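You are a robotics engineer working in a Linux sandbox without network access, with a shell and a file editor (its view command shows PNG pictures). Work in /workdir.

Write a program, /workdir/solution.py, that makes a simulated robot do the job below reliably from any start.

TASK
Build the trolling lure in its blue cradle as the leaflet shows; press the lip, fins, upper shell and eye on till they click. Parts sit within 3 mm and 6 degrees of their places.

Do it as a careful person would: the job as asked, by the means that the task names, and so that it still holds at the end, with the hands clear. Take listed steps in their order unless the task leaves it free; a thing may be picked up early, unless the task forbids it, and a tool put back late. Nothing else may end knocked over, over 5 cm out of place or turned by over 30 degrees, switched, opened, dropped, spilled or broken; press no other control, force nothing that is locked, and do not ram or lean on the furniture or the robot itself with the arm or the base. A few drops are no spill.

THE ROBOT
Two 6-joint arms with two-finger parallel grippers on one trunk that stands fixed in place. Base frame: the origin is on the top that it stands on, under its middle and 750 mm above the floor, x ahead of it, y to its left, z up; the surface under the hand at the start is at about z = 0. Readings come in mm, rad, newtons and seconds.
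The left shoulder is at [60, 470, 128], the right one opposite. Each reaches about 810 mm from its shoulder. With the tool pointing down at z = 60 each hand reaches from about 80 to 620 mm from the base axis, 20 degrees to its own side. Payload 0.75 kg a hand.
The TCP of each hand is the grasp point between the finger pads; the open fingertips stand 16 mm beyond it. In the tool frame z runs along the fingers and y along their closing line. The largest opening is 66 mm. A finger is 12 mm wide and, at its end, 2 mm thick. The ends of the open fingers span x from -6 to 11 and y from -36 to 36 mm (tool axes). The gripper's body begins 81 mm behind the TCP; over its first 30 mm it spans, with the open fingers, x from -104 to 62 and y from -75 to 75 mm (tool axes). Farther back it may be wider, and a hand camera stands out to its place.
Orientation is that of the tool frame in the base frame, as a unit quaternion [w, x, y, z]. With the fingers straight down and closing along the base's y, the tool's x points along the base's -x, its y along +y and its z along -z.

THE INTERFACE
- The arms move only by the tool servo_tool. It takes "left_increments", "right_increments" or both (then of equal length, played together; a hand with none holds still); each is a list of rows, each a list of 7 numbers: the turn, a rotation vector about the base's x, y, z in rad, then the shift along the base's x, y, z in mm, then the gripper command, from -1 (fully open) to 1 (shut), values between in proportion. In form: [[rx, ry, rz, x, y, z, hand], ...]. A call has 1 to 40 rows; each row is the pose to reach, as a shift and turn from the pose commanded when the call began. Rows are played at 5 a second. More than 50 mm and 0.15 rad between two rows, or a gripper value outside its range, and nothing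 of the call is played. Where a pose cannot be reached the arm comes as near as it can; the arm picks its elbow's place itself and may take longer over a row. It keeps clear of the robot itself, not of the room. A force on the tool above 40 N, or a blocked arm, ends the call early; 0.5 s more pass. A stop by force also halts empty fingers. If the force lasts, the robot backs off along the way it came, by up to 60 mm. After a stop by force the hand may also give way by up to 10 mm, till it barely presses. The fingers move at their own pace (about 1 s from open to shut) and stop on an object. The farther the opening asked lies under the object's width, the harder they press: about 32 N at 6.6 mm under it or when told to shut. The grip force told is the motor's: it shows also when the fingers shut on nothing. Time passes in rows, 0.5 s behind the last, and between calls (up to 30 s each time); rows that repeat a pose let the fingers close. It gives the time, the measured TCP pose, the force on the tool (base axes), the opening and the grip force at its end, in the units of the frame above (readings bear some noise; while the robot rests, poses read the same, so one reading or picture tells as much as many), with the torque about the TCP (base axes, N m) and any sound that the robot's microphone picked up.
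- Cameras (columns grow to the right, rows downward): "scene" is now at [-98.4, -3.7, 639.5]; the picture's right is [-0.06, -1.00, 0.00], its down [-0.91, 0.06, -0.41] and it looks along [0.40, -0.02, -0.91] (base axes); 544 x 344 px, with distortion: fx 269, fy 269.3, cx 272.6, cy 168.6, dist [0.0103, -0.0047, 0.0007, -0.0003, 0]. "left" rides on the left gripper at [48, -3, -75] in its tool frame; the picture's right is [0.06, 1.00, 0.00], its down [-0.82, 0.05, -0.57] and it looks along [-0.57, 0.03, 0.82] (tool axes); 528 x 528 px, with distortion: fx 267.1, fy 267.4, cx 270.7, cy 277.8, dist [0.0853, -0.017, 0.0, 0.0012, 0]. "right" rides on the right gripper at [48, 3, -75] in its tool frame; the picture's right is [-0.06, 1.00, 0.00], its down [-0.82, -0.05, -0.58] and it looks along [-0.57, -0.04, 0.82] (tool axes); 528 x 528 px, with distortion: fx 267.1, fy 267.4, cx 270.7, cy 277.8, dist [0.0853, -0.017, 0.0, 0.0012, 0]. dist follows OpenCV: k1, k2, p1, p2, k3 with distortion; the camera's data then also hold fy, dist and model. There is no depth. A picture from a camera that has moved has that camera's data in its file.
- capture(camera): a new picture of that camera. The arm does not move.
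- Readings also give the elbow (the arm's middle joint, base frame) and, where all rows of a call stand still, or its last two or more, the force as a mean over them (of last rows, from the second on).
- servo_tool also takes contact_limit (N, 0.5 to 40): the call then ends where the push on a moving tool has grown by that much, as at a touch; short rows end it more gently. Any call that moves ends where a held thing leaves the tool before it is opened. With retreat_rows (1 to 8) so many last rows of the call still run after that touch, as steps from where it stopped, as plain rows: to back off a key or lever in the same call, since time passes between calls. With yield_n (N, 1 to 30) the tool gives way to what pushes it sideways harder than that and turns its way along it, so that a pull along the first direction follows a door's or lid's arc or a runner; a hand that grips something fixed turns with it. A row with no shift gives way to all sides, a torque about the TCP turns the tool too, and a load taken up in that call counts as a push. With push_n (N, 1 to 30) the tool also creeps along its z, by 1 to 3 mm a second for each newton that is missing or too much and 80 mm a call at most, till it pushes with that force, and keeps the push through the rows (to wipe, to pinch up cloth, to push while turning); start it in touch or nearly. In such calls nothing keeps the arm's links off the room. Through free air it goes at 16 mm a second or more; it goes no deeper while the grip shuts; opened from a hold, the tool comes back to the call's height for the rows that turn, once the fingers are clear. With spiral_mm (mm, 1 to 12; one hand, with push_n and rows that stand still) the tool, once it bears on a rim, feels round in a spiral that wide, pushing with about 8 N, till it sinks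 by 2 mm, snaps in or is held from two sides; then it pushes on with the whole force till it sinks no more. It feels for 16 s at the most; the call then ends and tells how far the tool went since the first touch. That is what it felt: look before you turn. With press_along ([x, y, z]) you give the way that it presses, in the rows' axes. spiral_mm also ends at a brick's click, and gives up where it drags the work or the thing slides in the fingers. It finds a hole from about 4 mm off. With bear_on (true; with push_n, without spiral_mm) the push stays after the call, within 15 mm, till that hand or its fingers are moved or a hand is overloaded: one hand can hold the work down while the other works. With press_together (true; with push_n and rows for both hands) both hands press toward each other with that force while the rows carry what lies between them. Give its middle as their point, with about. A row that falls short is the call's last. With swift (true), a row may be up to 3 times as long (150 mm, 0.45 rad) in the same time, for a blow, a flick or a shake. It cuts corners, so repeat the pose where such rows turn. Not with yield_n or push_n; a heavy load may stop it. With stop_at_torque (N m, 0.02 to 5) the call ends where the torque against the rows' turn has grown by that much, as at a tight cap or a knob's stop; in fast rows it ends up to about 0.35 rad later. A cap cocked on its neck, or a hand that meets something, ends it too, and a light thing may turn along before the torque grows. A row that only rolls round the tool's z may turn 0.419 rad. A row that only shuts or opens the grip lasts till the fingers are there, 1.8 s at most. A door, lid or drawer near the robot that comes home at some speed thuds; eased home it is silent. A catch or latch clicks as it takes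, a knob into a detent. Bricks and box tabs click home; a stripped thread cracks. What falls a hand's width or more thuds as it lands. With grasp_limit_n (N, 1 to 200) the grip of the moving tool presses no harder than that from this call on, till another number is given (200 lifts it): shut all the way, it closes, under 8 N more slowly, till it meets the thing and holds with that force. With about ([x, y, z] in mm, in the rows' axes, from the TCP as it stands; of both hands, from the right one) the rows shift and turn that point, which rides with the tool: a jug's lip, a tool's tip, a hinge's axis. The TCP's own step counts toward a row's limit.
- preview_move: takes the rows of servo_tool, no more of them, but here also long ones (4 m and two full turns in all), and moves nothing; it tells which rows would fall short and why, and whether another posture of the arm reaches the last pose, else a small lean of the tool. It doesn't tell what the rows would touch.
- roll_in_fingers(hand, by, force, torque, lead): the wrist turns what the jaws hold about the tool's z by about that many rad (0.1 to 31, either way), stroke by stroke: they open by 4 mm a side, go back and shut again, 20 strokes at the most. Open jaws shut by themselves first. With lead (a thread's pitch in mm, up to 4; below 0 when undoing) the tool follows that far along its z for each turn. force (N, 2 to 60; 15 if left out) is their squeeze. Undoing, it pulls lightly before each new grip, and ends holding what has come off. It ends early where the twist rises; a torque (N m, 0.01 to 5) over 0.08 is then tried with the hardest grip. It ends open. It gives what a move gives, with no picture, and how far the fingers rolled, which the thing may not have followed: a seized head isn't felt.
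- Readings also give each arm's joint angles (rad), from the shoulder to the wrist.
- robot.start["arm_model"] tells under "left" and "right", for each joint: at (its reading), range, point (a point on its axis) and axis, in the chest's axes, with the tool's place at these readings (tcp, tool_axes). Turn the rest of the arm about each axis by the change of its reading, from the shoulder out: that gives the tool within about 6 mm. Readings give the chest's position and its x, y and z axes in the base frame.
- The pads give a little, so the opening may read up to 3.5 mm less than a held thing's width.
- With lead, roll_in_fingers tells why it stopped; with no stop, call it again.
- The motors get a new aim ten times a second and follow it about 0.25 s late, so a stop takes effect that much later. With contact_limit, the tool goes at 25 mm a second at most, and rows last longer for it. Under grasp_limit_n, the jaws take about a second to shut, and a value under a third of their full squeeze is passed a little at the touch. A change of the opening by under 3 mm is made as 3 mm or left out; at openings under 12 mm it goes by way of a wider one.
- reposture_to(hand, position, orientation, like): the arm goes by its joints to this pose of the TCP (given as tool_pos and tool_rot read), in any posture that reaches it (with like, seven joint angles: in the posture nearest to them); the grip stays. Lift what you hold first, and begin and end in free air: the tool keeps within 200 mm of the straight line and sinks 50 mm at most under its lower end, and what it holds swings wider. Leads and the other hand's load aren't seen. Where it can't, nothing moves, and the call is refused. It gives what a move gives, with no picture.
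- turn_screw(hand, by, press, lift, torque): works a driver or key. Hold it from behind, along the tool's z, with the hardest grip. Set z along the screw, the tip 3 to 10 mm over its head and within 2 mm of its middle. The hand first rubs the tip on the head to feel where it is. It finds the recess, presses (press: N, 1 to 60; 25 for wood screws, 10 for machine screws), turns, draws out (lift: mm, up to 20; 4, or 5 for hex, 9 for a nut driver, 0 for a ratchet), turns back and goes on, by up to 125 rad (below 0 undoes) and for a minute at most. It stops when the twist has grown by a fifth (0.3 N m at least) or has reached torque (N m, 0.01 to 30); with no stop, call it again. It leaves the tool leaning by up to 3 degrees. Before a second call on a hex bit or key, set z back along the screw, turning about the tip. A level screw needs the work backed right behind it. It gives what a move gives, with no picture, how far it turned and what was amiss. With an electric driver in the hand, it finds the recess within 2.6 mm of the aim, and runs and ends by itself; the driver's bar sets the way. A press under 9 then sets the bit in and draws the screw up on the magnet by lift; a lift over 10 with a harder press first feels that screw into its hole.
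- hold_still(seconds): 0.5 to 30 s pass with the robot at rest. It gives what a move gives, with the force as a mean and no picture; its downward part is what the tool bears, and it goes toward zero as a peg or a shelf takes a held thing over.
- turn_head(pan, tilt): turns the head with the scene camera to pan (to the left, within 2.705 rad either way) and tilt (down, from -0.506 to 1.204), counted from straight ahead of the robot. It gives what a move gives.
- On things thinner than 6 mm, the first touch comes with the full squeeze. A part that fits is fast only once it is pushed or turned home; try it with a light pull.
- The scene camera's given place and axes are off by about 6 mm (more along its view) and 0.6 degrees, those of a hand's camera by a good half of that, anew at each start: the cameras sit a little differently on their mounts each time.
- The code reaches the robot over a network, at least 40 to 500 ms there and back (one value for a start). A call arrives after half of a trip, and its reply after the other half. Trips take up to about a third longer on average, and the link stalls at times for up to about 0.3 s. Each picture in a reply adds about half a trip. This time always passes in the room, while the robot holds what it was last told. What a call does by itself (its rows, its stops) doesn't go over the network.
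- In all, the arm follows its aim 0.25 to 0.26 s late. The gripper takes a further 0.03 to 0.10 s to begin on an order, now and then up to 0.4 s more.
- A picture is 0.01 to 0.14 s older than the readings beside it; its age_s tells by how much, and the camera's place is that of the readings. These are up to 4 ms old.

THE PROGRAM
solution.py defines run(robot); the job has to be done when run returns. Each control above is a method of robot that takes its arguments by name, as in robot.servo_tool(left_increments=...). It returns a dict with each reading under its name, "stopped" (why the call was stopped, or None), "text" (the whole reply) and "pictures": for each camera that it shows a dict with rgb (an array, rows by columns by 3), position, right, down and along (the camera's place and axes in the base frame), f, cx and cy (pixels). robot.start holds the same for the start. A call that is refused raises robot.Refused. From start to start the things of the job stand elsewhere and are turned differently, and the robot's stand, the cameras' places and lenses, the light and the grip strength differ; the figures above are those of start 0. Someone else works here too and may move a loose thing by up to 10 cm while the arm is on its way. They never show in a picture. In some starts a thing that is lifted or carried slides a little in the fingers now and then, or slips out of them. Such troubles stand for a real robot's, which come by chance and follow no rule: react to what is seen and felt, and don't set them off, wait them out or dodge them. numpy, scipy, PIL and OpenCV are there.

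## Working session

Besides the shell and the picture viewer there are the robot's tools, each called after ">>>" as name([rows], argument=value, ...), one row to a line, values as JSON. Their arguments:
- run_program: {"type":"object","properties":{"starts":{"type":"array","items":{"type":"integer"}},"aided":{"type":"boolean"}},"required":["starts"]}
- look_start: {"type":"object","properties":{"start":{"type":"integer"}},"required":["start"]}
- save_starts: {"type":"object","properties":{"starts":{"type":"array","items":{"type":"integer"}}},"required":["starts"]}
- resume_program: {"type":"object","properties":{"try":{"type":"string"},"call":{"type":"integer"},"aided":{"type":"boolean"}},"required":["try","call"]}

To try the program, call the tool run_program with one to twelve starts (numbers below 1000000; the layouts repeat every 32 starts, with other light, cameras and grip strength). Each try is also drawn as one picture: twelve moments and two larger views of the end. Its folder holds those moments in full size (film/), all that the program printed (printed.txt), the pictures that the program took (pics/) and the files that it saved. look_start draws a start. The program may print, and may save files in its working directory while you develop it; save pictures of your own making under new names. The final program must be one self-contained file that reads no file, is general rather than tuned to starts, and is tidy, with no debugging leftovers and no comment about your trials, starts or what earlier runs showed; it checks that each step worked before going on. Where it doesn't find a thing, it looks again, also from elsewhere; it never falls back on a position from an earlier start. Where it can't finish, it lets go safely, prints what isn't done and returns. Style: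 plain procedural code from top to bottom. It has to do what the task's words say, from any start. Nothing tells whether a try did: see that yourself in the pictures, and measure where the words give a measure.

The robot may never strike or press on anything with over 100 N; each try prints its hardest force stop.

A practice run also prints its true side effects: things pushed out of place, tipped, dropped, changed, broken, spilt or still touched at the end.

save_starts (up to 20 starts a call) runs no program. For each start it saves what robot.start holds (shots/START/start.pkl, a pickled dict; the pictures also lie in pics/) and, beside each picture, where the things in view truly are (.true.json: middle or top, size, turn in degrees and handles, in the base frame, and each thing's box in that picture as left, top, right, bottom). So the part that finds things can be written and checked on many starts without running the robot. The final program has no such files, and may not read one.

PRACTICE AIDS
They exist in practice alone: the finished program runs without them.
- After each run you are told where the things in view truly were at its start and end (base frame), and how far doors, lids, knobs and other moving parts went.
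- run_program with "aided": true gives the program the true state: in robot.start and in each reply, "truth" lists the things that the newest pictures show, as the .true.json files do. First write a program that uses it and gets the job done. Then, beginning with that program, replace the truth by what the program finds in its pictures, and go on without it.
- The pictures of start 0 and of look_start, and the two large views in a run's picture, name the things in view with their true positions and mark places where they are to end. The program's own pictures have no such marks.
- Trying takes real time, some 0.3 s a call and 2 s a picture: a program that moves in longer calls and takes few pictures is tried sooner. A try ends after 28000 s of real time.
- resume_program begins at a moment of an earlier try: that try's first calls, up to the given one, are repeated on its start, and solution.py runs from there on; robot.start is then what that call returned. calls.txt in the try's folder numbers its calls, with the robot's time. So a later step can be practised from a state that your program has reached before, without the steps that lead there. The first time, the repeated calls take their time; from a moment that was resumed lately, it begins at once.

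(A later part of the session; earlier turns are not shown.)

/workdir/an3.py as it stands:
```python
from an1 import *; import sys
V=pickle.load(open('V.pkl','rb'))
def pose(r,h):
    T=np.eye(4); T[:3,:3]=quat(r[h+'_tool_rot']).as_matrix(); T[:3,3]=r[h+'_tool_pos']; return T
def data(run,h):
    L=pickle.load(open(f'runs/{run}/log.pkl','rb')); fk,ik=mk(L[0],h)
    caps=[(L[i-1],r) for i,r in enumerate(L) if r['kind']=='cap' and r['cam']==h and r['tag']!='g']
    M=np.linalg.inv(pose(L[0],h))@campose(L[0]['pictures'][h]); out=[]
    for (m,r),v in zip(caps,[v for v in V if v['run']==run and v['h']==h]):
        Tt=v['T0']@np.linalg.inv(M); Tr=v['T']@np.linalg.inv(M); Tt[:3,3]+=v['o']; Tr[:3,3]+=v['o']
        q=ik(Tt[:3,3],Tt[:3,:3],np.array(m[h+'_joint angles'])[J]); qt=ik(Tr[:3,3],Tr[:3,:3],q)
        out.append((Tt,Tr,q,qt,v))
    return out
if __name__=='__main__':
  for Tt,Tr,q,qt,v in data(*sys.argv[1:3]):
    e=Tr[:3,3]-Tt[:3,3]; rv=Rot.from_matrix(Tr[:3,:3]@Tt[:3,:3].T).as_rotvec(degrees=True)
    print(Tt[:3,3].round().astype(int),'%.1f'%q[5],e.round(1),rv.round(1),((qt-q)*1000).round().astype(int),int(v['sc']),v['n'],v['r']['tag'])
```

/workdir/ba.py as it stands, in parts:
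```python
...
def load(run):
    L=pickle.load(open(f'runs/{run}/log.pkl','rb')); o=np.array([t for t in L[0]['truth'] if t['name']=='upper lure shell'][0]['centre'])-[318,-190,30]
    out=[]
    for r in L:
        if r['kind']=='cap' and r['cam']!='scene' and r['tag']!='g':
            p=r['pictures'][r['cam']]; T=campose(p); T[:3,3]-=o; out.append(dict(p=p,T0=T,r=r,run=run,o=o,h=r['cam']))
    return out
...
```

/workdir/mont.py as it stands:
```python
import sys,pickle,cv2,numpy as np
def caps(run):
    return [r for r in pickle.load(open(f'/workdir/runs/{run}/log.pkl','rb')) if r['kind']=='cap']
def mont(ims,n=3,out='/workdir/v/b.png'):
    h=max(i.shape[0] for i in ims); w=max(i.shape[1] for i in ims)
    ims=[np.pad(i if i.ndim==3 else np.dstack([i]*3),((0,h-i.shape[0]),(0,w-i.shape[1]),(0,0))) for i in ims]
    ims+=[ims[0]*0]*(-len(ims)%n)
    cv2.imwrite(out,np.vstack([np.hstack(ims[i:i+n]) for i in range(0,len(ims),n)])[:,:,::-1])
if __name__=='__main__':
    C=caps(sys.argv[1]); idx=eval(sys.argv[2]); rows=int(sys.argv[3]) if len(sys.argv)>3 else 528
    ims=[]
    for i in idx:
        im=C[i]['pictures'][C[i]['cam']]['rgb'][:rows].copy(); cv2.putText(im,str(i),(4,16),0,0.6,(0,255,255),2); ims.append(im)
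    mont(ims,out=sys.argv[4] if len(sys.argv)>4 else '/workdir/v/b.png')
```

```bash
cd /workdir && cat ba.py ba2.py an1.py an4.py
```

```text
from geo import *; from mont import *
import json,copy
# element: name -> (type, params)
EL={
 'w1':('rect','wood',[113,222,23,23,20]),'w2':('rect','wood',[113,172,23,23,20]),'w3':('rect','wood',[165,222,21,21,20]),'w4':('rect','wood',[165,172,21,21,20]),
 'b1':('rect','wood',[226,220,20,20,21]),'b2':('rect','wood',[226,170,20,20,21]),'b3':('rect','wood',[226,120,20,20,21]),
 's1':('rect','wood',[240,52,18,18,21]),'s2':('rect','wood',[240,-10,18,18,21]),'s3':('rect','wood',[240,-72,18,18,21]),
 'l1':('rect','wood',[246,-167,15,37,20]),'l2':('rect','wood',[246,-196,14,13,25]),'e':('rect','wood',[248,-277,12,12,18]),
 'f1':('rect','wood',[196,-307,15,15,22]),'f2':('rect','wood',[174,-303,12,12,18]),'f3':('rect','wood',[164,-236,12,12,18]),'f4':('rect','wood',[146,-244,15,15,22]),
 'f5':('rect','wood',[115,-284,12,12,18]),'f6':('rect','wood',[115,-310,15,15,22]),
 'plate':('rect','blue',[149,-45,84,244,18]),'mat':('rect','mat',[218,-46,290,620,10]),
 'n':('rect','white',[150,66,12,6,36]),'t':('rect','white',[150,-155,12,6,36]),
 'r1a':('rect','white',[123,33,7,8,36]),'r1b':('rect','white',[176,33,7,8,36]),'r2a':('rect','white',[119,-21,7,8,36]),'r2b':('rect','white',[180,-21,7,8,36]),
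 'r3a':('rect','white',[123,-81,7,8,36]),'r3b':('rect','white',[176,-81,7,8,36]),'r4a':('rect','white',[132,-134,7,8,36]),'r4b':('rect','white',[168,-134,7,8,36]),
}
def samples(t,q,n=None):
    if t=='rect':
        cx,cy,sx,sy,z=q; P=[];O=[]
        for ax,sg in ((0,1),(0,-1),(1,1),(1,-1)):
            L=(sy,sx)[ax]; k=n[1-ax]
            u=np.linspace(-1,1,k)*(L/2-min(2.0,L/4)); p=np.zeros((k,3))+[cx,cy,z]; p[:,ax]+=sg*(sx,sy)[ax]/2; p[:,1-ax]+=u
            o=np.zeros((k,3)); o[:,ax]=sg; P.append(p); O.append(o)
        return np.vstack(P),np.vstack(O)
    if t=='circ':
        cx,cy,r,z=q; a=np.arange(n[0])*2*np.pi/n[0]; O=np.c_[np.cos(a),np.sin(a),0*a]
        return O*r+[cx,cy,z],O
    if t=='line':   # x0,y0,x1,y1,z
        u=np.linspace(0,1,n[0])[:,None]; P=np.r_[q[0],q[1],q[4]]*(1-u)+np.r_[q[2],q[3],q[4]]*u
        d=np.array([q[3]-q[1],q[0]-q[2],0.]); return P,np.tile(d/np.linalg.norm(d),(n[0],1))
def counts(t,q):
    if t=='rect': return [int(max(3,min(q[2]/3,q[2]/8+6))),int(max(3,min(q[3]/3,q[3]/8+6)))]
    if t=='circ': return [16]
    return [int(max(3,np.hypot(q[2]-q[0],q[3]-q[1])/10))]
CH={'wood':0,'blue':1,'white':2,'mat':3,'hole':3,'grid':4,'lum':2}
def chans(rgb,coarse):
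    f=rgb.astype(np.float32); R,G,B=f[...,0],f[...,1],f[...,2]; Y=(R+G+B)/3
    if coarse: return [R-B,B-R,Y*0.5,-Y*0.5,Y*0]
    return [(R+G)/2,B-0.3*R,Y,-Y,Y]
def fingermask(rgb):
    m=np.zeros(rgb.shape[:2],np.uint8)
    cv2.fillPoly(m,[np.array([(0,275),(170,205),(215,210),(210,270),(110,528),(0,528)]),np.array([(528,275),(370,205),(340,210),(345,270),(440,528),(528,528)])],1)
    return m
def frame(p,T,P,O):
    uv=proj(p,T,P); t=proj(p,T,P+0.2*np.cross([0,0,1],O))-uv; o=proj(p,T,P+0.2*O)-uv
    n=np.c_[t[:,1],-t[:,0]]; n/=np.linalg.norm(n,axis=1)[:,None]+1e-9; n*=np.sign((n*o).sum(1))[:,None]
    return uv,n
def step(T,d):
    S=np.eye(4); S[:3,:3]=Rot.from_rotvec(d[:3]).as_matrix(); S[:3,3]=d[3:]; return T@S
def inside(p,T,P,uv,mask,m=6):
    ok=(uv[:,0]>m)&(uv[:,0]<528-m)&(uv[:,1]>m)&(uv[:,1]<528-m)&(((P-T[:3,3])@T[:3,2])>30)
    ij=np.clip(uv,0,527).astype(int); return ok&(mask[ij[:,1],ij[:,0]]==0)
def measure(p,T,P,O,K,C,mask,R):
    uv,n=frame(p,T,P,O); ok=inside(p,T,P,uv,mask); s=np.arange(-R-2,R+2.01,0.5)
    off=np.zeros(len(P)); w=np.zeros(len(P)); tg=np.c_[n[:,1],-n[:,0]]
    for k in range(5):
        i=np.flatnonzero(ok&(K==k))
        if not len(i): continue
        al=(-6,-4,-2,0,2,4,6) if k==4 else (-1,0,1)
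        pr=np.mean([cv2.remap(C[k],*[(uv[i,a,None]+s*n[i,a,None]+b*tg[i,a,None]).astype(np.float32) for a in (0,1)],cv2.INTER_LINEAR) for b in al],0)
        g=(pr[:,4:-4]-(pr[:,:-8]+pr[:,8:])/2) if k==4 else (pr[:,2:-6]-pr[:,6:-2]); ss=s[4:-4]
        pk=(g[:,1:-1]>=g[:,:-2])&(g[:,1:-1]>=g[:,2:]); sc=np.where(pk,g[:,1:-1],0)*np.exp(-0.5*(ss[1:-1]/(0.7*R))**2)
        j=sc.argmax(1)+1; r=np.arange(len(i)); a,b,c=g[r,j-1],g[r,j],g[r,j+1]
        off[i]=ss[j]+0.5*np.clip(0.5*(a-c)/np.minimum(a-2*b+c,-1e-6),-1,1)
        w[i]=np.clip((b-1)/6,0,0.5)*(b<25) if k==4 else np.clip((b-4)/15,0,1)
        w[i]*=sc.max(1)>0
    return uv+n*off[:,None],n,w,ok
def refine(p,T,T0,P,O,K,C,mask,Rs):
    for R in Rs:
        q,n,w,ok=measure(p,T,P,O,K,C,mask,R); i=w>0
        for it in range(3):
            f=lambda T:((proj(p,T,P[i])-q[i])*n[i]).sum(1); r=f(T)
            Jc=np.array([(f(step(T,e*np.eye(6)[a]))-r)/e for a,e in enumerate([1e-4]*3+[1e-2]*3)]).T
            W=w[i]/(1+(r/(0.25*R))**2)**2
            D=np.linalg.inv(T0)@T; d0=np.r_[Rot.from_matrix(D[:3,:3]).as_rotvec(),D[:3,3]]; Pr=np.diag(1/np.array([.06]*3+[8]*3)**2)*R
            T=step(T,-np.linalg.solve(Jc.T@(Jc*W[:,None])+Pr,Jc.T@(W*r)+Pr@d0))
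    return T,(w[i]/(1+(r/0.7)**2)).sum(),ok.sum()
def coarse(p,T,P,O,K,mask,top=6):
    C=chans(p['rgb'],1); G=[]
    for c in C[:4]:
        c=cv2.GaussianBlur(c,(0,0),3); G.append(np.dstack([cv2.Sobel(c,cv2.CV_32F,1,0),cv2.Sobel(c,cv2.CV_32F,0,1)])*(1-mask[...,None]))
    G=np.array(G); uv,n=frame(p,T,P,O); i=inside(p,T,P,uv,mask*0,-25)&(K<4); P,n,K,uv=P[i],n[i],K[i],uv[i]
    Jr=np.array([(proj(p,step(T,np.r_[np.eye(3)[a]*.01,0,0,0]),P)-uv)/.01 for a in range(3)])
    a=np.radians(np.arange(-8,8.1,0.8)); D=np.stack(np.meshgrid(a,a,a[::2],indexing='ij'),-1).reshape(-1,3)
    U=uv+np.einsum('ka,anc->knc',D,Jr); I=np.clip(U,0,527).astype(int)
    g=-(G[K,I[...,1],I[...,0]]*n).sum(-1); sc=np.tanh(g/25).sum(1); out=[]
    for _ in range(top):
        k=sc.argmax(); out.append(step(T,np.r_[D[k],0,0,0])); sc[np.abs(D-D[k]).max(1)<0.03]=-1e9
    return out
def build(EL,N=None):
    P=[];O=[];K=[];E=[]
    for e,(name,(t,k,q)) in enumerate(EL.items()):
        a,b=samples(t,q,N[name] if N else counts(t,q)); P.append(a);O.append(b);K+=[CH[k]]*len(a);E+=[e]*len(a)
    return np.vstack(P),np.vstack(O),np.array(K),np.array(E)
def load(run):
    L=pickle.load(open(f'runs/{run}/log.pkl','rb')); o=np.array([t for t in L[0]['truth'] if t['name']=='upper lure shell'][0]['centre'])-[318,-190,30]
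    out=[]
    for r in L:
        if r['kind']=='cap' and r['cam']!='scene' and r['tag']!='g':
            p=r['pictures'][r['cam']]; T=campose(p); T[:3,3]-=o; out.append(dict(p=p,T0=T,r=r,run=run,o=o,h=r['cam']))
    return out
def draw(v,P,s=1):
    im=cv2.resize(v['p']['rgb'],None,fx=s,fy=s,interpolation=cv2.INTER_CUBIC)
    for u in proj(v['p'],v['T'],P):
        if (np.abs(u)<600).all(): cv2.circle(im,tuple(((u+.5)*s-.5).round().astype(int)),1 if s>1 else 0,(0,255,255),-1)
    return im
if __name__=='__main__':
    V=sum([load(r) for r in ('004_start0','004_start13','005_start4','005_start12')],[])
    P,O,K,E=build(EL)
    for v in V:
        p=v['p']; m=fingermask(p['rgb']); C=[cv2.GaussianBlur(c,(0,0),0.8) for c in chans(p['rgb'],0)]
        res=[refine(p,T,v['T0'],P,O,K,C,m,(12,8,5,3)) for T in coarse(p,v['T0'],P,O,K,m)]
        v['T'],v['sc'],v['n']=max(res,key=lambda x:x[1])
    pickle.dump(V,open('V.pkl','wb'))
    print(np.array([v['sc']/max(v['n'],1) for v in V]))
    mont([draw(v,P)[:350] for v in V[:20:2]]+[draw(v,P)[:350] for v in V[45:47]])
from ba import *
import scipy.sparse as sp, scipy.sparse.linalg as sl
def prep(v):
    if 'C' not in v: v['m']=fingermask(v['p']['rgb']); v['C']=[cv2.GaussianBlur(c,(0,0),0.8) for c in chans(v['p']['rgb'],0)]
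def bundle(V,EL,Rs,fixed={},posefix=False):
    names=list(EL); N={n:counts(EL[n][0],EL[n][2]) for n in names}
    idx=np.cumsum([0]+[len(EL[n][2]) for n in names]); ne=idx[-1]
    for R in Rs:
        P,O,K,E=build(EL,N); dP=np.zeros((len(P),5,3))
        for e,n in enumerate(names):
            t,k,q=EL[n]
            for a in range(len(q)):
                q2=list(q); q2[a]+=1e-3; dP[E==e,a]=(samples(t,q2,N[n])[0]-P[E==e])/1e-3
        H=np.zeros((ne,ne)); g=np.zeros(ne); back=[]; rs=[]
        for v in V:
            prep(v); p=v['p']; T=v['T']; q,n,w,ok=measure(p,T,P,O,K,v['C'],v['m'],R); v.pop('C'); i=np.flatnonzero(w>0)
            f=lambda T,X:((proj(p,T,X)-q[i])*n[i]).sum(1); r=f(T,P[i])
            Jc=np.array([(f(step(T,e*np.eye(6)[a]),P[i])-r)/e for a,e in enumerate([1e-4]*3+[1e-2]*3)]).T
            Je=np.zeros((len(i),ne+5))
            for a in range(5): Je[np.arange(len(i)),idx[E[i]]+a]+=(f(T,P[i]+dP[i,a]*1e-2)-r)/1e-2
            Je=Je[:,:ne]; W=w[i]/(1+(r/(0.25*R))**2)**2; rs.append(r[w[i]>0.3])
            A=np.linalg.inv(Jc.T@(Jc*W[:,None])+np.diag(1/np.array([.03]*3+[4]*3)**2)*(1e9 if posefix else 1)); B=Je.T@(Jc*W[:,None]); gc=Jc.T@(W*r)
            H+=Je.T@(Je*W[:,None])-B@A@B.T; g+=Je.T@(W*r)-B@A@gc; back.append((A,B,gc))
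        H+=np.eye(ne)*0.5
        for (n,a),val in fixed.items():
            k=idx[names.index(n)]+a; H[k,k]+=1e5; g[k]+=1e5*(EL[n][2][a]-val)
        d=-np.linalg.solve(H,g)
        for e,n in enumerate(names): EL[n]=(EL[n][0],EL[n][1],list(np.array(EL[n][2])+d[idx[e]:idx[e+1]]))
        for v,(A,B,gc) in zip(V,back): v['T']=step(v['T'],-A@(gc+B.T@d))
    print('median |r|',np.median(np.abs(np.concatenate(rs))))
def relocate(V,EL):
    P,O,K,E=build(EL); i=K!=4
    for v in V:
        prep(v); p=v['p']; m=v['m']; C=v.pop('C')
        res=[refine(p,T,v['T0'],P[i],O[i],K[i],C,m,(12,8,5,3)) for T in coarse(p,v['T0'],P,O,K,m)+[v['T']]]
        v['T'],v['sc'],v['n']=max(res,key=lambda x:x[1])
        if not i.all(): v['T']=refine(p,v['T'],v['T0'],P,O,K,C,m,(4,3,2))[0]
def show(EL,names=None):
    for n,(t,k,q) in EL.items():
        if names is None or n in names: print(n,np.round(q,1),end='; ')
    print()
FIX={('mat',4):10,('b2',0):226,('b2',1):170,('s3',0):240,('s3',1):-72}
if __name__=='__main__':
    V=pickle.load(open('V.pkl','rb'))
    for it in range(3):
        G=[v for v in V if v['sc']>45 and v['r']['tag']=='' and v['sc']/v['n']>(0.3,0.4,0.45)[it]]
        bundle(G,EL,(8,8,6,6,4,4,3),FIX); print(len(G)); relocate(V,EL)
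    show(EL); pickle.dump(V,open('V.pkl','wb')); pickle.dump(EL,open('EL.pkl','wb'))
    G=[v for v in V if v['sc']>45 and v['r']['tag']=='' and v['sc']/v['n']>0.5]
    acc=0;ws=0
    for v in G:
        p=dict(v['p']); Y=cv2.GaussianBlur(p['rgb'].astype(np.float32).mean(2),(0,0),0.7); b=cv2.medianBlur(p['rgb'].mean(2).astype(np.uint8),9).astype(np.float32)
        w=(1-fingermask(p['rgb']))*(np.abs(Y-b)<14)*(b<130).astype(np.float32)
        p['rgb']=np.dstack([(Y-b)*w,w,w]).astype(np.float32); o=ortho(p,v['T'],60,380,-370,280,10,2.5); acc=acc+o[...,0]; ws=ws+o[...,1]
    im=np.dstack([np.clip(90+acc/(ws+0.5)*30,0,255).astype(np.uint8)]*3); ticks(im,60,380,-370,280,2.5,50); mont([im],1)
    pickle.dump(acc/(ws+0.5),open('grid.pkl','wb'))
from geo import *; import pickle
from scipy.optimize import least_squares
def quat(q): return Rot.from_quat([q[1],q[2],q[3],q[0]])
J=[0,1,3,4,5,6]
def mk(st,h):
    m=st['arm_model'][h]; ch=np.array(st['chest position'])
    at=np.array(m['at'])[J]; P=np.array(m['point'])[J]+ch; A=np.array(m['axis'])[J]; A/=np.linalg.norm(A,axis=1)[:,None]
    T0=np.eye(4); T0[:3,:3]=Rot.from_matrix(np.array(m['tool_axes']).T).as_matrix(); T0[:3,3]=m['tcp']+ch
    def fk(q):
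        T=np.eye(4)
        for j in range(6):
            R=Rot.from_rotvec(A[j]*(q[j]-at[j])).as_matrix(); S=np.eye(4); S[:3,:3]=R; S[:3,3]=P[j]-R@P[j]; T=T@S
        return T@T0
    def ik(p,R,q0):
        f=lambda q:(lambda T:np.r_[T[:3,3]-p,300*Rot.from_matrix(T[:3,:3]@R.T).as_rotvec()])(fk(q))
        return least_squares(f,q0).x
    return fk,ik
if __name__=='__main__':
  import sys
  L=pickle.load(open(f'runs/{sys.argv[1]}/log.pkl','rb'))
  for h in sys.argv[2:]:
    fk,ik=mk(L[0],h)
    print(h,fk(np.zeros(6)))
    for r in L[1:]:
        if (r['kind']=='move' and r['hand']==h) or r['kind']=='hold':
            q=np.array(r[h+'_joint angles'])[J]; p,R=r['cmd'][h]; qc=ik(p,R,q)
            qr=ik(np.array(r[h+'_tool_pos']),quat(r[h+'_tool_rot']).as_matrix(),q)
            print('%6.1f'%r['t'],p.round(0),'err',(r[h+'_tool_pos']-p).round(1),'fk',(fk(q)[:3,3]-r[h+'_tool_pos']).round(1),'dq',((qr-qc)*1000).round(0),'F',np.round(r[h+'_ft_force']))
from an3 import *
from ba import step
for run in ('004_start0','004_start13','005_start4','005_start12'):
  L=pickle.load(open(f'runs/{run}/log.pkl','rb'))
  for h in ('left','right'):
    fk,ik=mk(L[0],h); Dt=[d for d in data(run,h) if d[4]['sc']>60 and d[4]['sc']/d[4]['n']>0.55]
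    def res(x,mode):
        out=[]
        for Tt,Tr,q,qt,v in Dt:
            dq=x[:6].copy()
            if mode>0: dq[1]+=x[12]*np.sin(q[1]); dq[2]+=x[13]*np.sin(q[1]+q[2]); dq[1]+=x[14]*np.sin(q[1]+q[2])
            T=step(fk(q+dq),x[6:12])
            if mode>1: T=step(np.eye(4),x[15:21])@T
            out.append(np.r_[(T[:3,3]-Tr[:3,3])/0.2,Rot.from_matrix(T[:3,:3]@Tr[:3,:3].T).as_rotvec()/0.002])
        return np.r_[np.ravel(out),x/np.array([.03]*6+[.01]*3+[3]*3+[.02]*3+[.005]*3+[2]*3)]
    for mode in (0,2):
        s=least_squares(res,np.zeros(21),args=(mode,),loss='soft_l1'); r=s.fun[:-21].reshape(-1,6)
        print(run,h,mode,len(r),'rms mm',(r[:,:3].std(0)*.2),'deg',r[:,3:].std(0)*.115,'dq',(s.x[:6]*1e3).round(),'mt',(s.x[6:9]*1e3).round(),s.x[9:12].round(1),*(((s.x[12:18]*1e3).round(),s.x[18:].round(1)) if mode else ()))
```

View /workdir/start0/pics/000_scene.png

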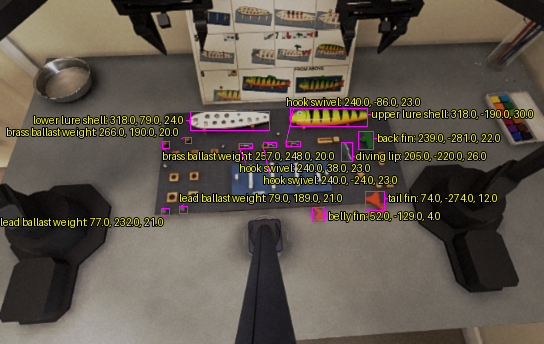

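```bash
cd /workdir && ls runs runs/011_start4 pics shots/0 shots/0/pics && python3 mont.py 004_start0 "range(0,12)" 528 && python3 -c "
import pickle
for run in ['004_start0','004_start13','005_start4','005_start12']:
    L=pickle.load(open(f'runs/{run}/log.pkl','rb'))
    print(run,[(i,r['cam'][0],r['tag']) for i,r in enumerate([r for r in L if r['kind']=='cap'])][-5:])
L=pickle.load(open('runs/004_start0/log.pkl','rb'))
for t in L[0]['truth']: print(t)
"
```

```text
pics:

runs:
002_start1
003_start0
004_start0
004_start13
005_start12
005_start4
006_start4
007_start13
007_start4
008_start4
009_start4
010_start4
011_start4

runs/011_start4:
calls.txt
film
film.png
pics
printed.txt
solution.py

shots/0:
pics
start.pkl

shots/0/pics:
000_left.json
000_left.png
000_left.true.json
000_right.json
000_right.png
000_right.true.json
000_scene.json
000_scene.png
000_scene.true.json
004_start0 [(16, 'r', ''), (17, 'r', ''), (18, 'r', ''), (19, 'r', ''), (20, 'r', '')]
004_start13 [(16, 'r', ''), (17, 'r', ''), (18, 'r', ''), (19, 'r', ''), (20, 'r', '')]
005_start4 [(62, 'r', 'g'), (63, 'r', 'g'), (64, 'r', 'g'), (65, 'r', 'g'), (66, 'r', 'g')]
005_start12 [(62, 'r', 'g'), (63, 'r', 'g'), (64, 'r', 'g'), (65, 'r', 'g'), (66, 'r', 'g')]
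{'name': 'lower lure shell', 'centre': [318.0, 79.0, 24.0], 'size': [212.0, 54.0, 19.0], 'yaw': -90.0, 'tilt': 0, 'foot_top_z': [15.0, 34.0]}
{'name': 'lead ballast weight', 'centre': [79.0, 189.0, 21.0], 'size': [13.0, 13.0, 22.0], 'yaw': -161.0, 'tilt': 0, 'foot_top_z': [10.0, 32.0]}
{'name': 'lead ballast weight', 'centre': [77.0, 232.0, 21.0], 'size': [13.0, 13.0, 22.0], 'yaw': 12.0, 'tilt': 0, 'foot_top_z': [10.0, 32.0]}
{'name': 'brass ballast weight', 'centre': [266.0, 190.0, 20.0], 'size': [11.0, 11.0, 20.0], 'yaw': 122.0, 'tilt': 0, 'foot_top_z': [10.0, 30.0]}
{'name': 'brass ballast weight', 'centre': [257.0, 248.0, 20.0], 'size': [11.0, 11.0, 20.0], 'yaw': -20.0, 'tilt': 0, 'foot_top_z': [10.0, 30.0]}
{'name': 'rattle ball', 'centre': [197.0, 245.0, 16.0], 'size': [12.0, 12.0, 12.0], 'yaw': 42.0, 'tilt': 0, 'foot_top_z': [10.0, 22.0]}
{'name': 'rattle ball', 'centre': [246.0, 99.0, 16.0], 'size': [12.0, 12.0, 12.0], 'yaw': -28.0, 'tilt': 0, 'foot_top_z': [10.0, 22.0]}
{'name': 'rattle ball', 'centre': [275.0, -48.0, 16.0], 'size': [12.0, 12.0, 12.0], 'yaw': -9.0, 'tilt': 0, 'foot_top_z': [10.0, 22.0]}
{'name': 'hook swivel', 'centre': [240.0, 38.0, 23.0], 'size': [36.0, 12.0, 10.0], 'yaw': -90.0, 'tilt': 0, 'foot_top_z': [18.0, 28.0]}
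{'name': 'hook swivel', 'centre': [240.0, -24.0, 23.0], 'size': [36.0, 12.0, 10.0], 'yaw': -90.0, 'tilt': 0, 'foot_top_z': [18.0, 28.0]}
{'name': 'hook swivel', 'centre': [240.0, -86.0, 23.0], 'size': [36.0, 12.0, 10.0], 'yaw': -90.0, 'tilt': 0, 'foot_top_z': [18.0, 28.0]}
{'name': 'diving lip', 'centre': [205.0, -220.0, 26.0], 'size': [40.0, 34.0, 36.0], 'yaw': 158.0, 'tilt': 4, 'foot_top_z': [6.0, 46.0]}
{'name': 'tail fin', 'centre': [74.0, -274.0, 12.0], 'size': [46.0, 48.0, 12.0], 'yaw': 28.0, 'tilt': 0, 'foot_top_z': [6.0, 18.0]}
{'name': 'back fin', 'centre': [239.0, -281.0, 22.0], 'size': [54.0, 38.0, 12.0], 'yaw': -172.0, 'tilt': 0, 'foot_top_z': [16.0, 28.0]}
{'name': 'belly fin', 'centre': [52.0, -129.0, 4.0], 'size': [29.0, 36.0, 12.0], 'yaw': 143.0, 'tilt': 171, 'foot_top_z': [-6.0, 14.0]}
{'name': 'upper lure shell', 'centre': [318.0, -190.0, 30.0], 'size': [212.0, 54.0, 19.0], 'yaw': -90.0, 'tilt': 0, 'foot_top_z': [20.0, 39.0]}
```

View /workdir/v/b.png

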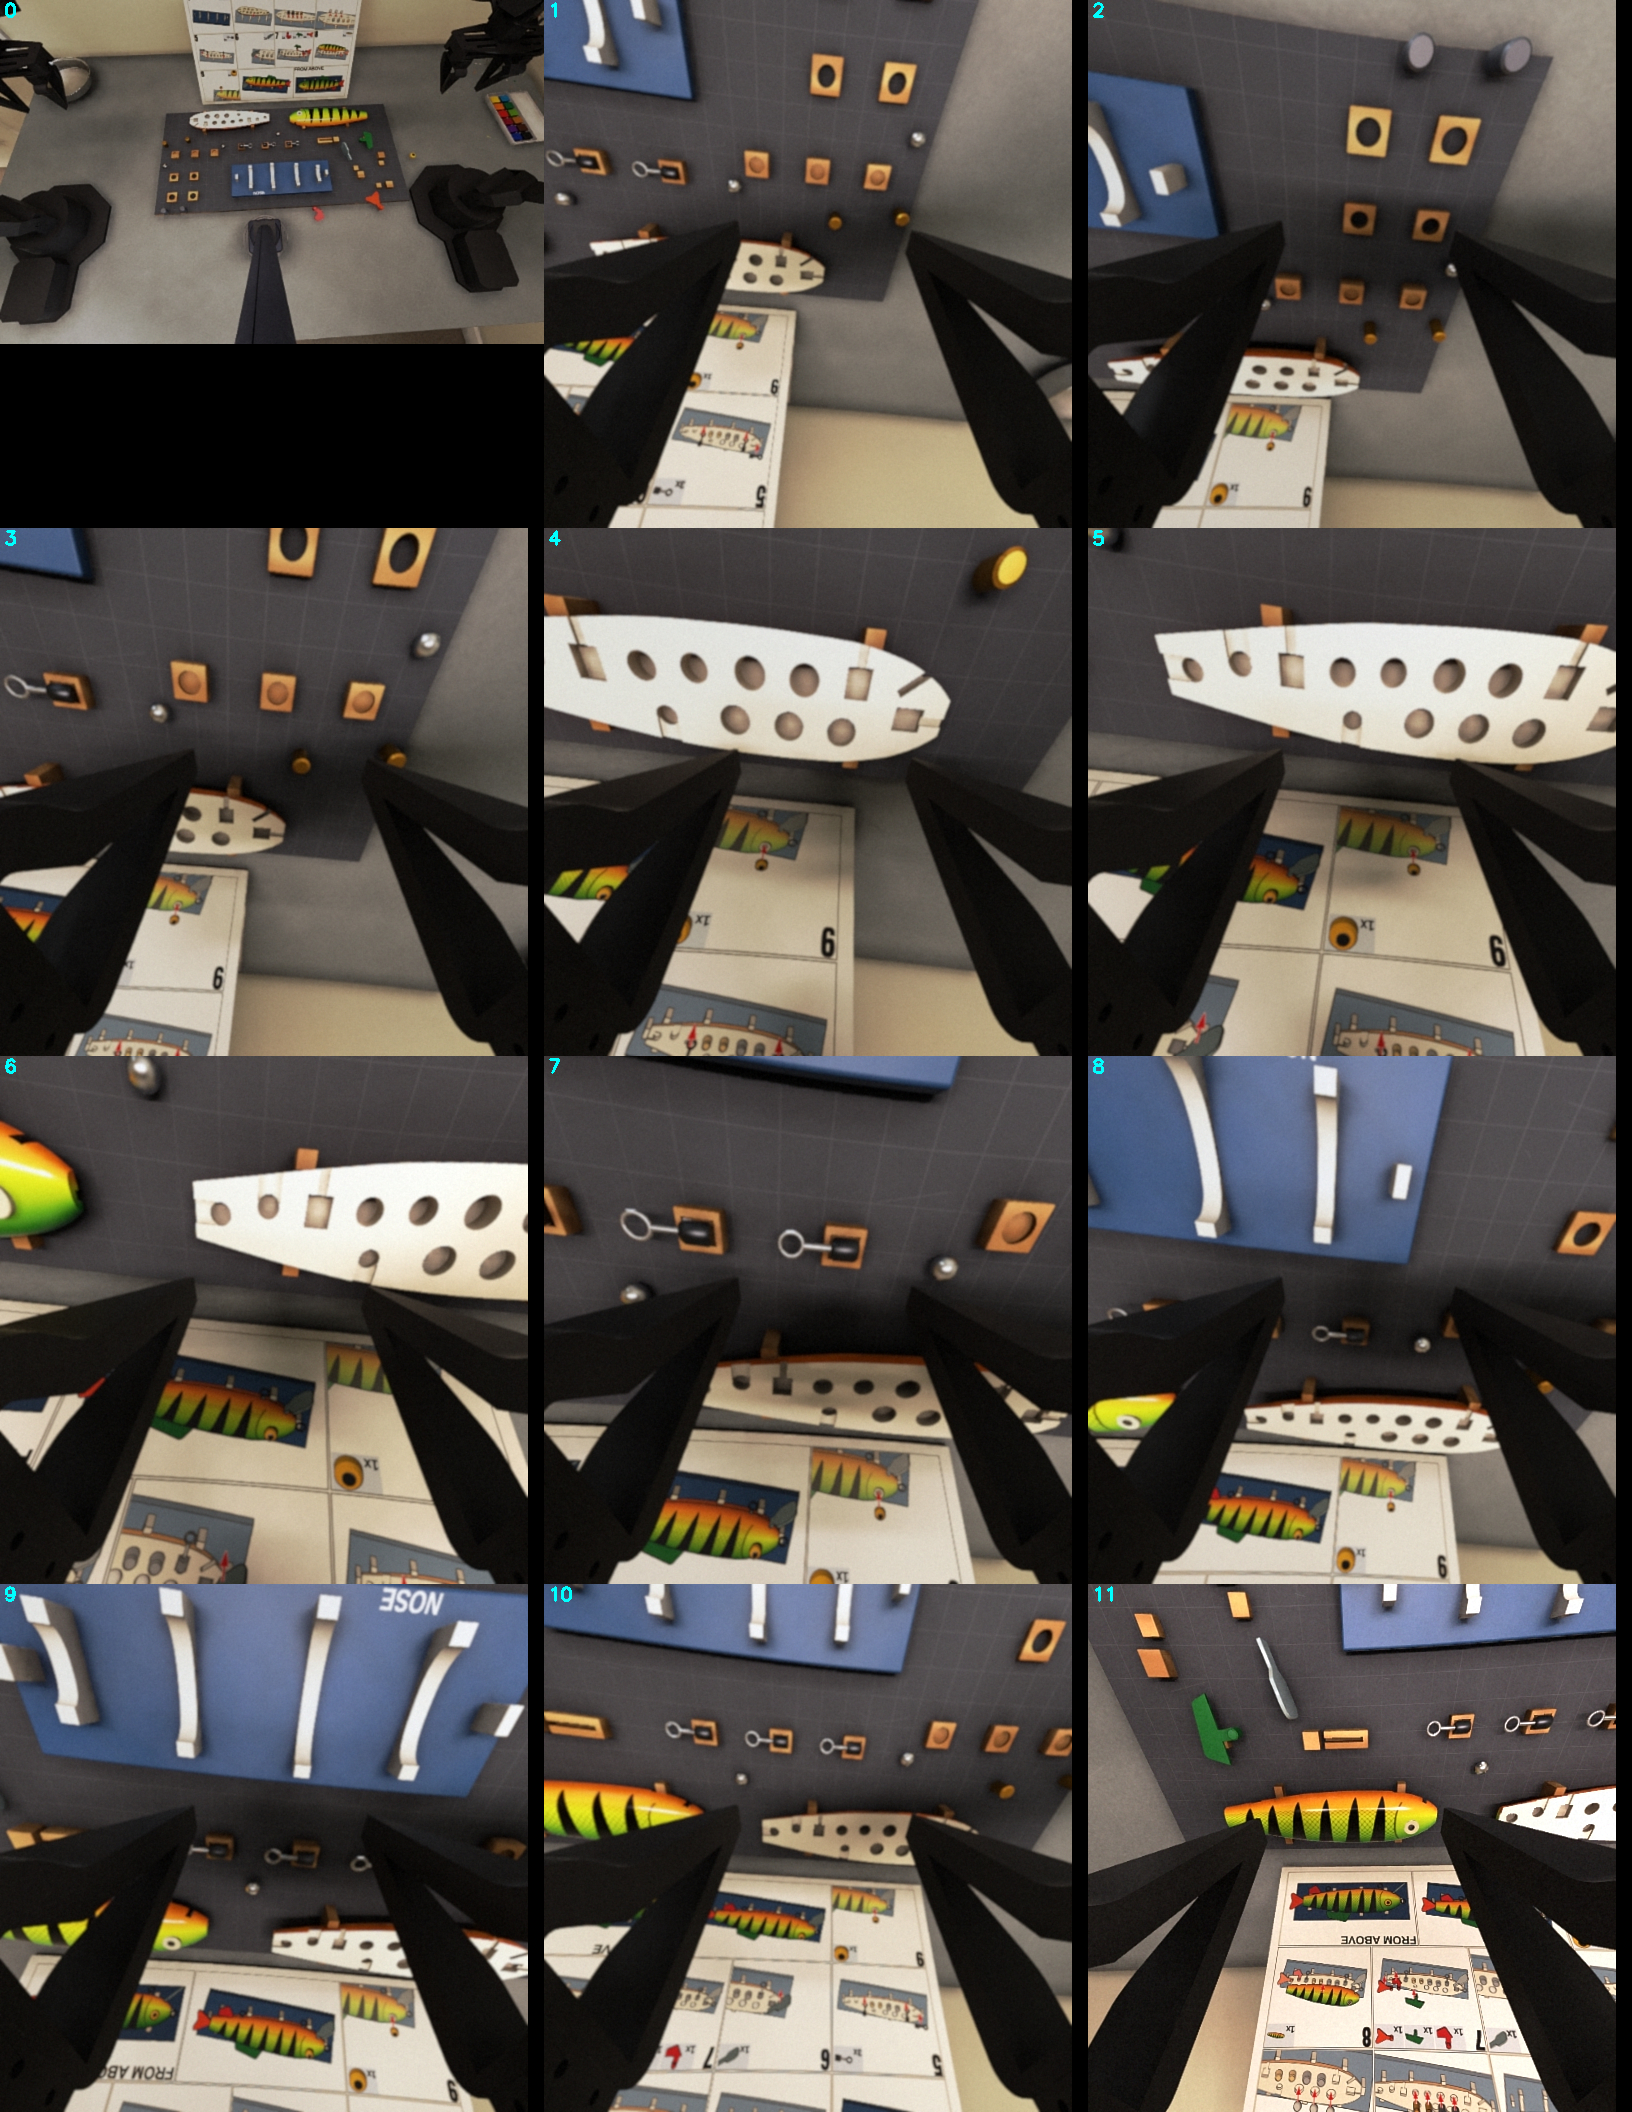

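```bash
cd /workdir && cat an3.py | head -20; python3 - <<'E'
import pickle,json,glob,numpy as np
np.set_printoptions(precision=3,suppress=True,linewidth=200)
for s in range(16):
    st=pickle.load(open(f'shots/{s}/start.pkl','rb'))
    T=json.load(open(f'shots/{s}/pics/000_scene.true.json')); T=T['things'] if isinstance(T,dict) else T
    o=np.array([t for t in T if t['name']=='upper lure shell'][0]['centre'])-[318,-190,30]
    sh={h:np.array(st['arm_model'][h]['point'][0])+st['chest position'] for h in('left','right')}
    d=lambda h,p:int(np.hypot(*(np.array(p[:2])+o[:2]-sh[h][:2])))
    print(s,o[:2],sh['left'][:2].round(),'L: nose,brass2,tail,low,sw3',[d('left',p) for p in[(146,42),(139,-78),(146,-143),(318,79),(240,-86)]],'R: nose,sw1,low,up',[d('right',p) for p in[(146,42),(240,38),(318,79),(318,-190)]])
st=pickle.load(open('shots/0/start.pkl','rb'))
print(st['arm_model']['left']); print(st['left_tool_rot'],st['left_tool_pos'],st['pictures']['left']['right'],st['pictures']['left']['position'],st.keys())
E
```

```text
from an1 import *; import sys
V=pickle.load(open('V.pkl','rb'))
def pose(r,h):
    T=np.eye(4); T[:3,:3]=quat(r[h+'_tool_rot']).as_matrix(); T[:3,3]=r[h+'_tool_pos']; return T
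def data(run,h):
    L=pickle.load(open(f'runs/{run}/log.pkl','rb')); fk,ik=mk(L[0],h)
    caps=[(L[i-1],r) for i,r in enumerate(L) if r['kind']=='cap' and r['cam']==h and r['tag']!='g']
    M=np.linalg.inv(pose(L[0],h))@campose(L[0]['pictures'][h]); out=[]
    for (m,r),v in zip(caps,[v for v in V if v['run']==run and v['h']==h]):
        Tt=v['T0']@np.linalg.inv(M); Tr=v['T']@np.linalg.inv(M); Tt[:3,3]+=v['o']; Tr[:3,3]+=v['o']
        q=ik(Tt[:3,3],Tt[:3,:3],np.array(m[h+'_joint angles'])[J]); qt=ik(Tr[:3,3],Tr[:3,:3],q)
        out.append((Tt,Tr,q,qt,v))
    return out
if __name__=='__main__':
  for Tt,Tr,q,qt,v in data(*sys.argv[1:3]):
    e=Tr[:3,3]-Tt[:3,3]; rv=Rot.from_matrix(Tr[:3,:3]@Tt[:3,:3].T).as_rotvec(degrees=True)
    print(Tt[:3,3].round().astype(int),'%.1f'%q[5],e.round(1),rv.round(1),((qt-q)*1000).round().astype(int),int(v['sc']),v['n'],v['r']['tag'])
0 [0. 0.] [ 60. 470.] L: nose,brass2,tail,low,sw3 [436, 553, 619, 468, 584] R: nose,sw1,low,up [519, 538, 606, 380]
1 [  0. 100.] [ 60. 470.] L: nose,brass2,tail,low,sw3 [338, 454, 520, 388, 490] R: nose,sw1,low,up [618, 634, 698, 459]
2 [ 0. 50.] [ 60. 470.] L: nose,brass2,tail,low,sw3 [387, 504, 569, 427, 537] R: nose,sw1,low,up [568, 586, 652, 418]
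3 [100.  50.] [ 60. 470.] L: nose,brass2,tail,low,sw3 [421, 529, 592, 494, 578] R: nose,sw1,low,up [591, 624, 697, 486]
4 [ 0. 50.] [ 60. 470.] L: nose,brass2,tail,low,sw3 [387, 504, 569, 427, 537] R: nose,sw1,low,up [568, 586, 652, 419]
5 [  0. 100.] [ 60. 470.] L: nose,brass2,tail,low,sw3 [338, 454, 520, 388, 490] R: nose,sw1,low,up [618, 634, 698, 459]
6 [0. 0.] [ 60. 470.] L: nose,brass2,tail,low,sw3 [436, 553, 618, 468, 584] R: nose,sw1,low,up [519, 538, 606, 380]
7 [150. 100.] [ 60. 470.] L: nose,brass2,tail,low,sw3 [403, 503, 564, 501, 562] R: nose,sw1,low,up [656, 691, 766, 557]
8 [100. -50.] [ 60. 470.] L: nose,brass2,tail,low,sw3 [513, 624, 688, 568, 667] R: nose,sw1,low,up [497, 536, 613, 425]
9 [  0. 100.] [ 60. 470.] L: nose,brass2,tail,low,sw3 [339, 454, 520, 388, 490] R: nose,sw1,low,up [618, 634, 698, 459]
10 [ 0. 50.] [ 60. 470.] L: nose,brass2,tail,low,sw3 [387, 504, 569, 427, 537] R: nose,sw1,low,up [568, 586, 652, 418]
11 [150. -50.] [ 60. 470.] L: nose,brass2,tail,low,sw3 [533, 640, 703, 600, 690] R: nose,sw1,low,up [518, 564, 644, 468]
12 [100.   0.] [ 60. 470.] L: nose,brass2,tail,low,sw3 [466, 576, 640, 530, 622] R: nose,sw1,low,up [544, 580, 655, 454]
13 [50. 50.] [ 60. 470.] L: nose,brass2,tail,low,sw3 [401, 514, 579, 459, 555] R: nose,sw1,low,up [578, 603, 673, 451]
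14 [ 0. 50.] [ 60. 470.] L: nose,brass2,tail,low,sw3 [387, 504, 569, 427, 537] R: nose,sw1,low,up [568, 586, 652, 418]
15 [  0. 100.] [ 60. 470.] L: nose,brass2,tail,low,sw3 [339, 454, 520, 388, 490] R: nose,sw1,low,up [618, 634, 698, 459]
{'at': [0.89483, 0.27122, 0.0, 1.0664, -0.00017, 1.81724, 0.89483], 'range': [[-3.05433, 3.05433], [-1.81514, 1.22173], [0.0, 0.0], [0.03491, 3.10669], [-3.05433, 3.05433], [-1.8326, 2.19911], [-3.05433, 3.05433]], 'point': [[60.0, 470.0, -48.0], [60.0, 470.0, 0.0], [60.0, 470.0, 0.0], [146.2, 362.5, 273.1], [267.9, 210.7, 319.3], [328.8, 134.8, 342.4], [327.9, 135.9, 237.7]], 'axis': [[0.0, 0.0, -1.0], [0.7801, 0.6256, 0.0], [0.0, 0.0, 0.0], [0.7801, 0.6256, 0.0], [-0.6087, 0.759, -0.2311], [0.7801, 0.6256, 0.0001], [0.0082, -0.0104, 0.9999]], 'slides': [False, False, False, False, False, False, False], 'tcp': [327.2, 136.9, 142.7], 'tool_axes': [[-1.0, -0.0008, 0.0074], [-0.0008, 0.9999, 0.0104], [-0.0074, 0.0104, -0.9999]]}
[-0.003, -0.001, 1.0, 0.005] [327.0, 136.9, 270.9] [-0.059  0.998  0.011] [281.5 133.2 345.9] dict_keys(['stopped', 'text', 't', 'left_tool_pos', 'left_tool_rot', 'left_ft_force', 'left_wrist_torque', 'left_gripper_width', 'left_grasp_force', 'left_joint angles', 'left_elbow', 'right_tool_pos', 'right_tool_rot', 'right_ft_force', 'right_wrist_torque', 'right_gripper_width', 'right_grasp_force', 'right_joint angles', 'right_elbow', 'chest position', 'chest axes', 'head pan, tilt', 'pictures', 'arm_model'])
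```

```bash
cd /workdir && python3 - <<'E'
from mont import *
ims=[]
for s in range(16):
    st=pickle.load(open(f'shots/{s}/start.pkl','rb')); im=st['pictures']['scene']['rgb'][:290].copy(); cv2.putText(im,str(s),(4,16),0,0.6,(0,255,255),2); ims.append(im[:,40:500])
mont(ims,4)
E
ls runs/011_start4/film
```

```text
00_0s.png
01_42s.png
02_53s.png
03_70s.png
04_87s.png
05_104s.png
06_117s.png
07_138s.png
08_163s.png
09_192s.png
10_213s.png
11_243s.png
```

View /workdir/v/b.png

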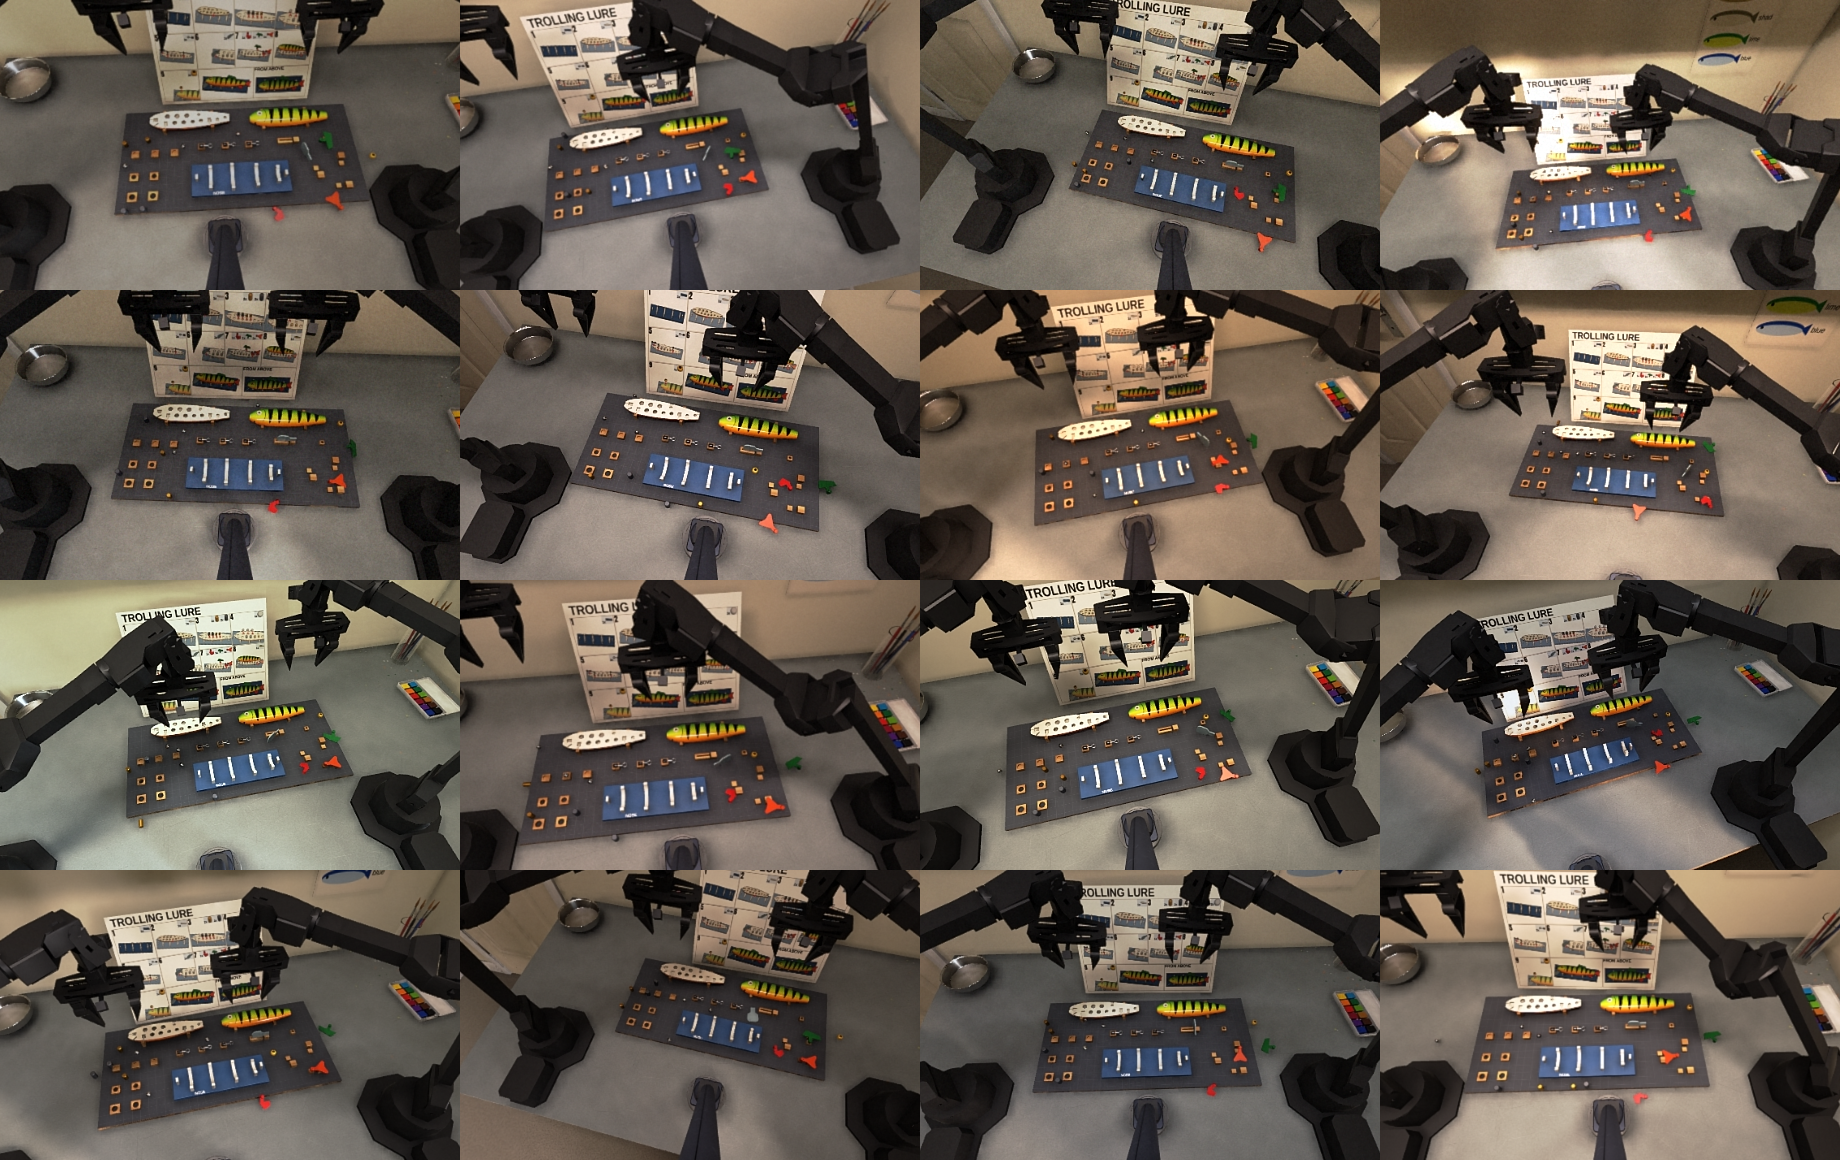

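```bash
cd /workdir && python3 - <<'E'
from mont import *
ims=[]
for run in ('005_start4','005_start12'):
    L=pickle.load(open(f'runs/{run}/log.pkl','rb'))
    for i,r in enumerate(L):
        if r['kind']=='cap' and r['tag']=='g' and r['cam']=='left':
            w=L[i-1]['left_gripper_width']; print(run,w)
            im=r['pictures']['left']['rgb'][170:330,130:400]; im=(255*(im/255.)**0.55).astype(np.uint8)
            im=cv2.resize(im,None,fx=2.5,fy=2.5,interpolation=cv2.INTER_CUBIC); cv2.putText(im,str(w),(4,16),0,0.6,(0,255,255),2); ims.append(im)
mont(ims[0:5:2]+ims[5:10:2],3)
E
```

```text
005_start4 50.0
005_start4 32.9
005_start4 16.1
005_start4 10.1
005_start4 0.0
005_start4 66.1
005_start12 49.9
005_start12 33.1
005_start12 17.2
005_start12 10.1
005_start12 0.0
005_start12 65.5
```

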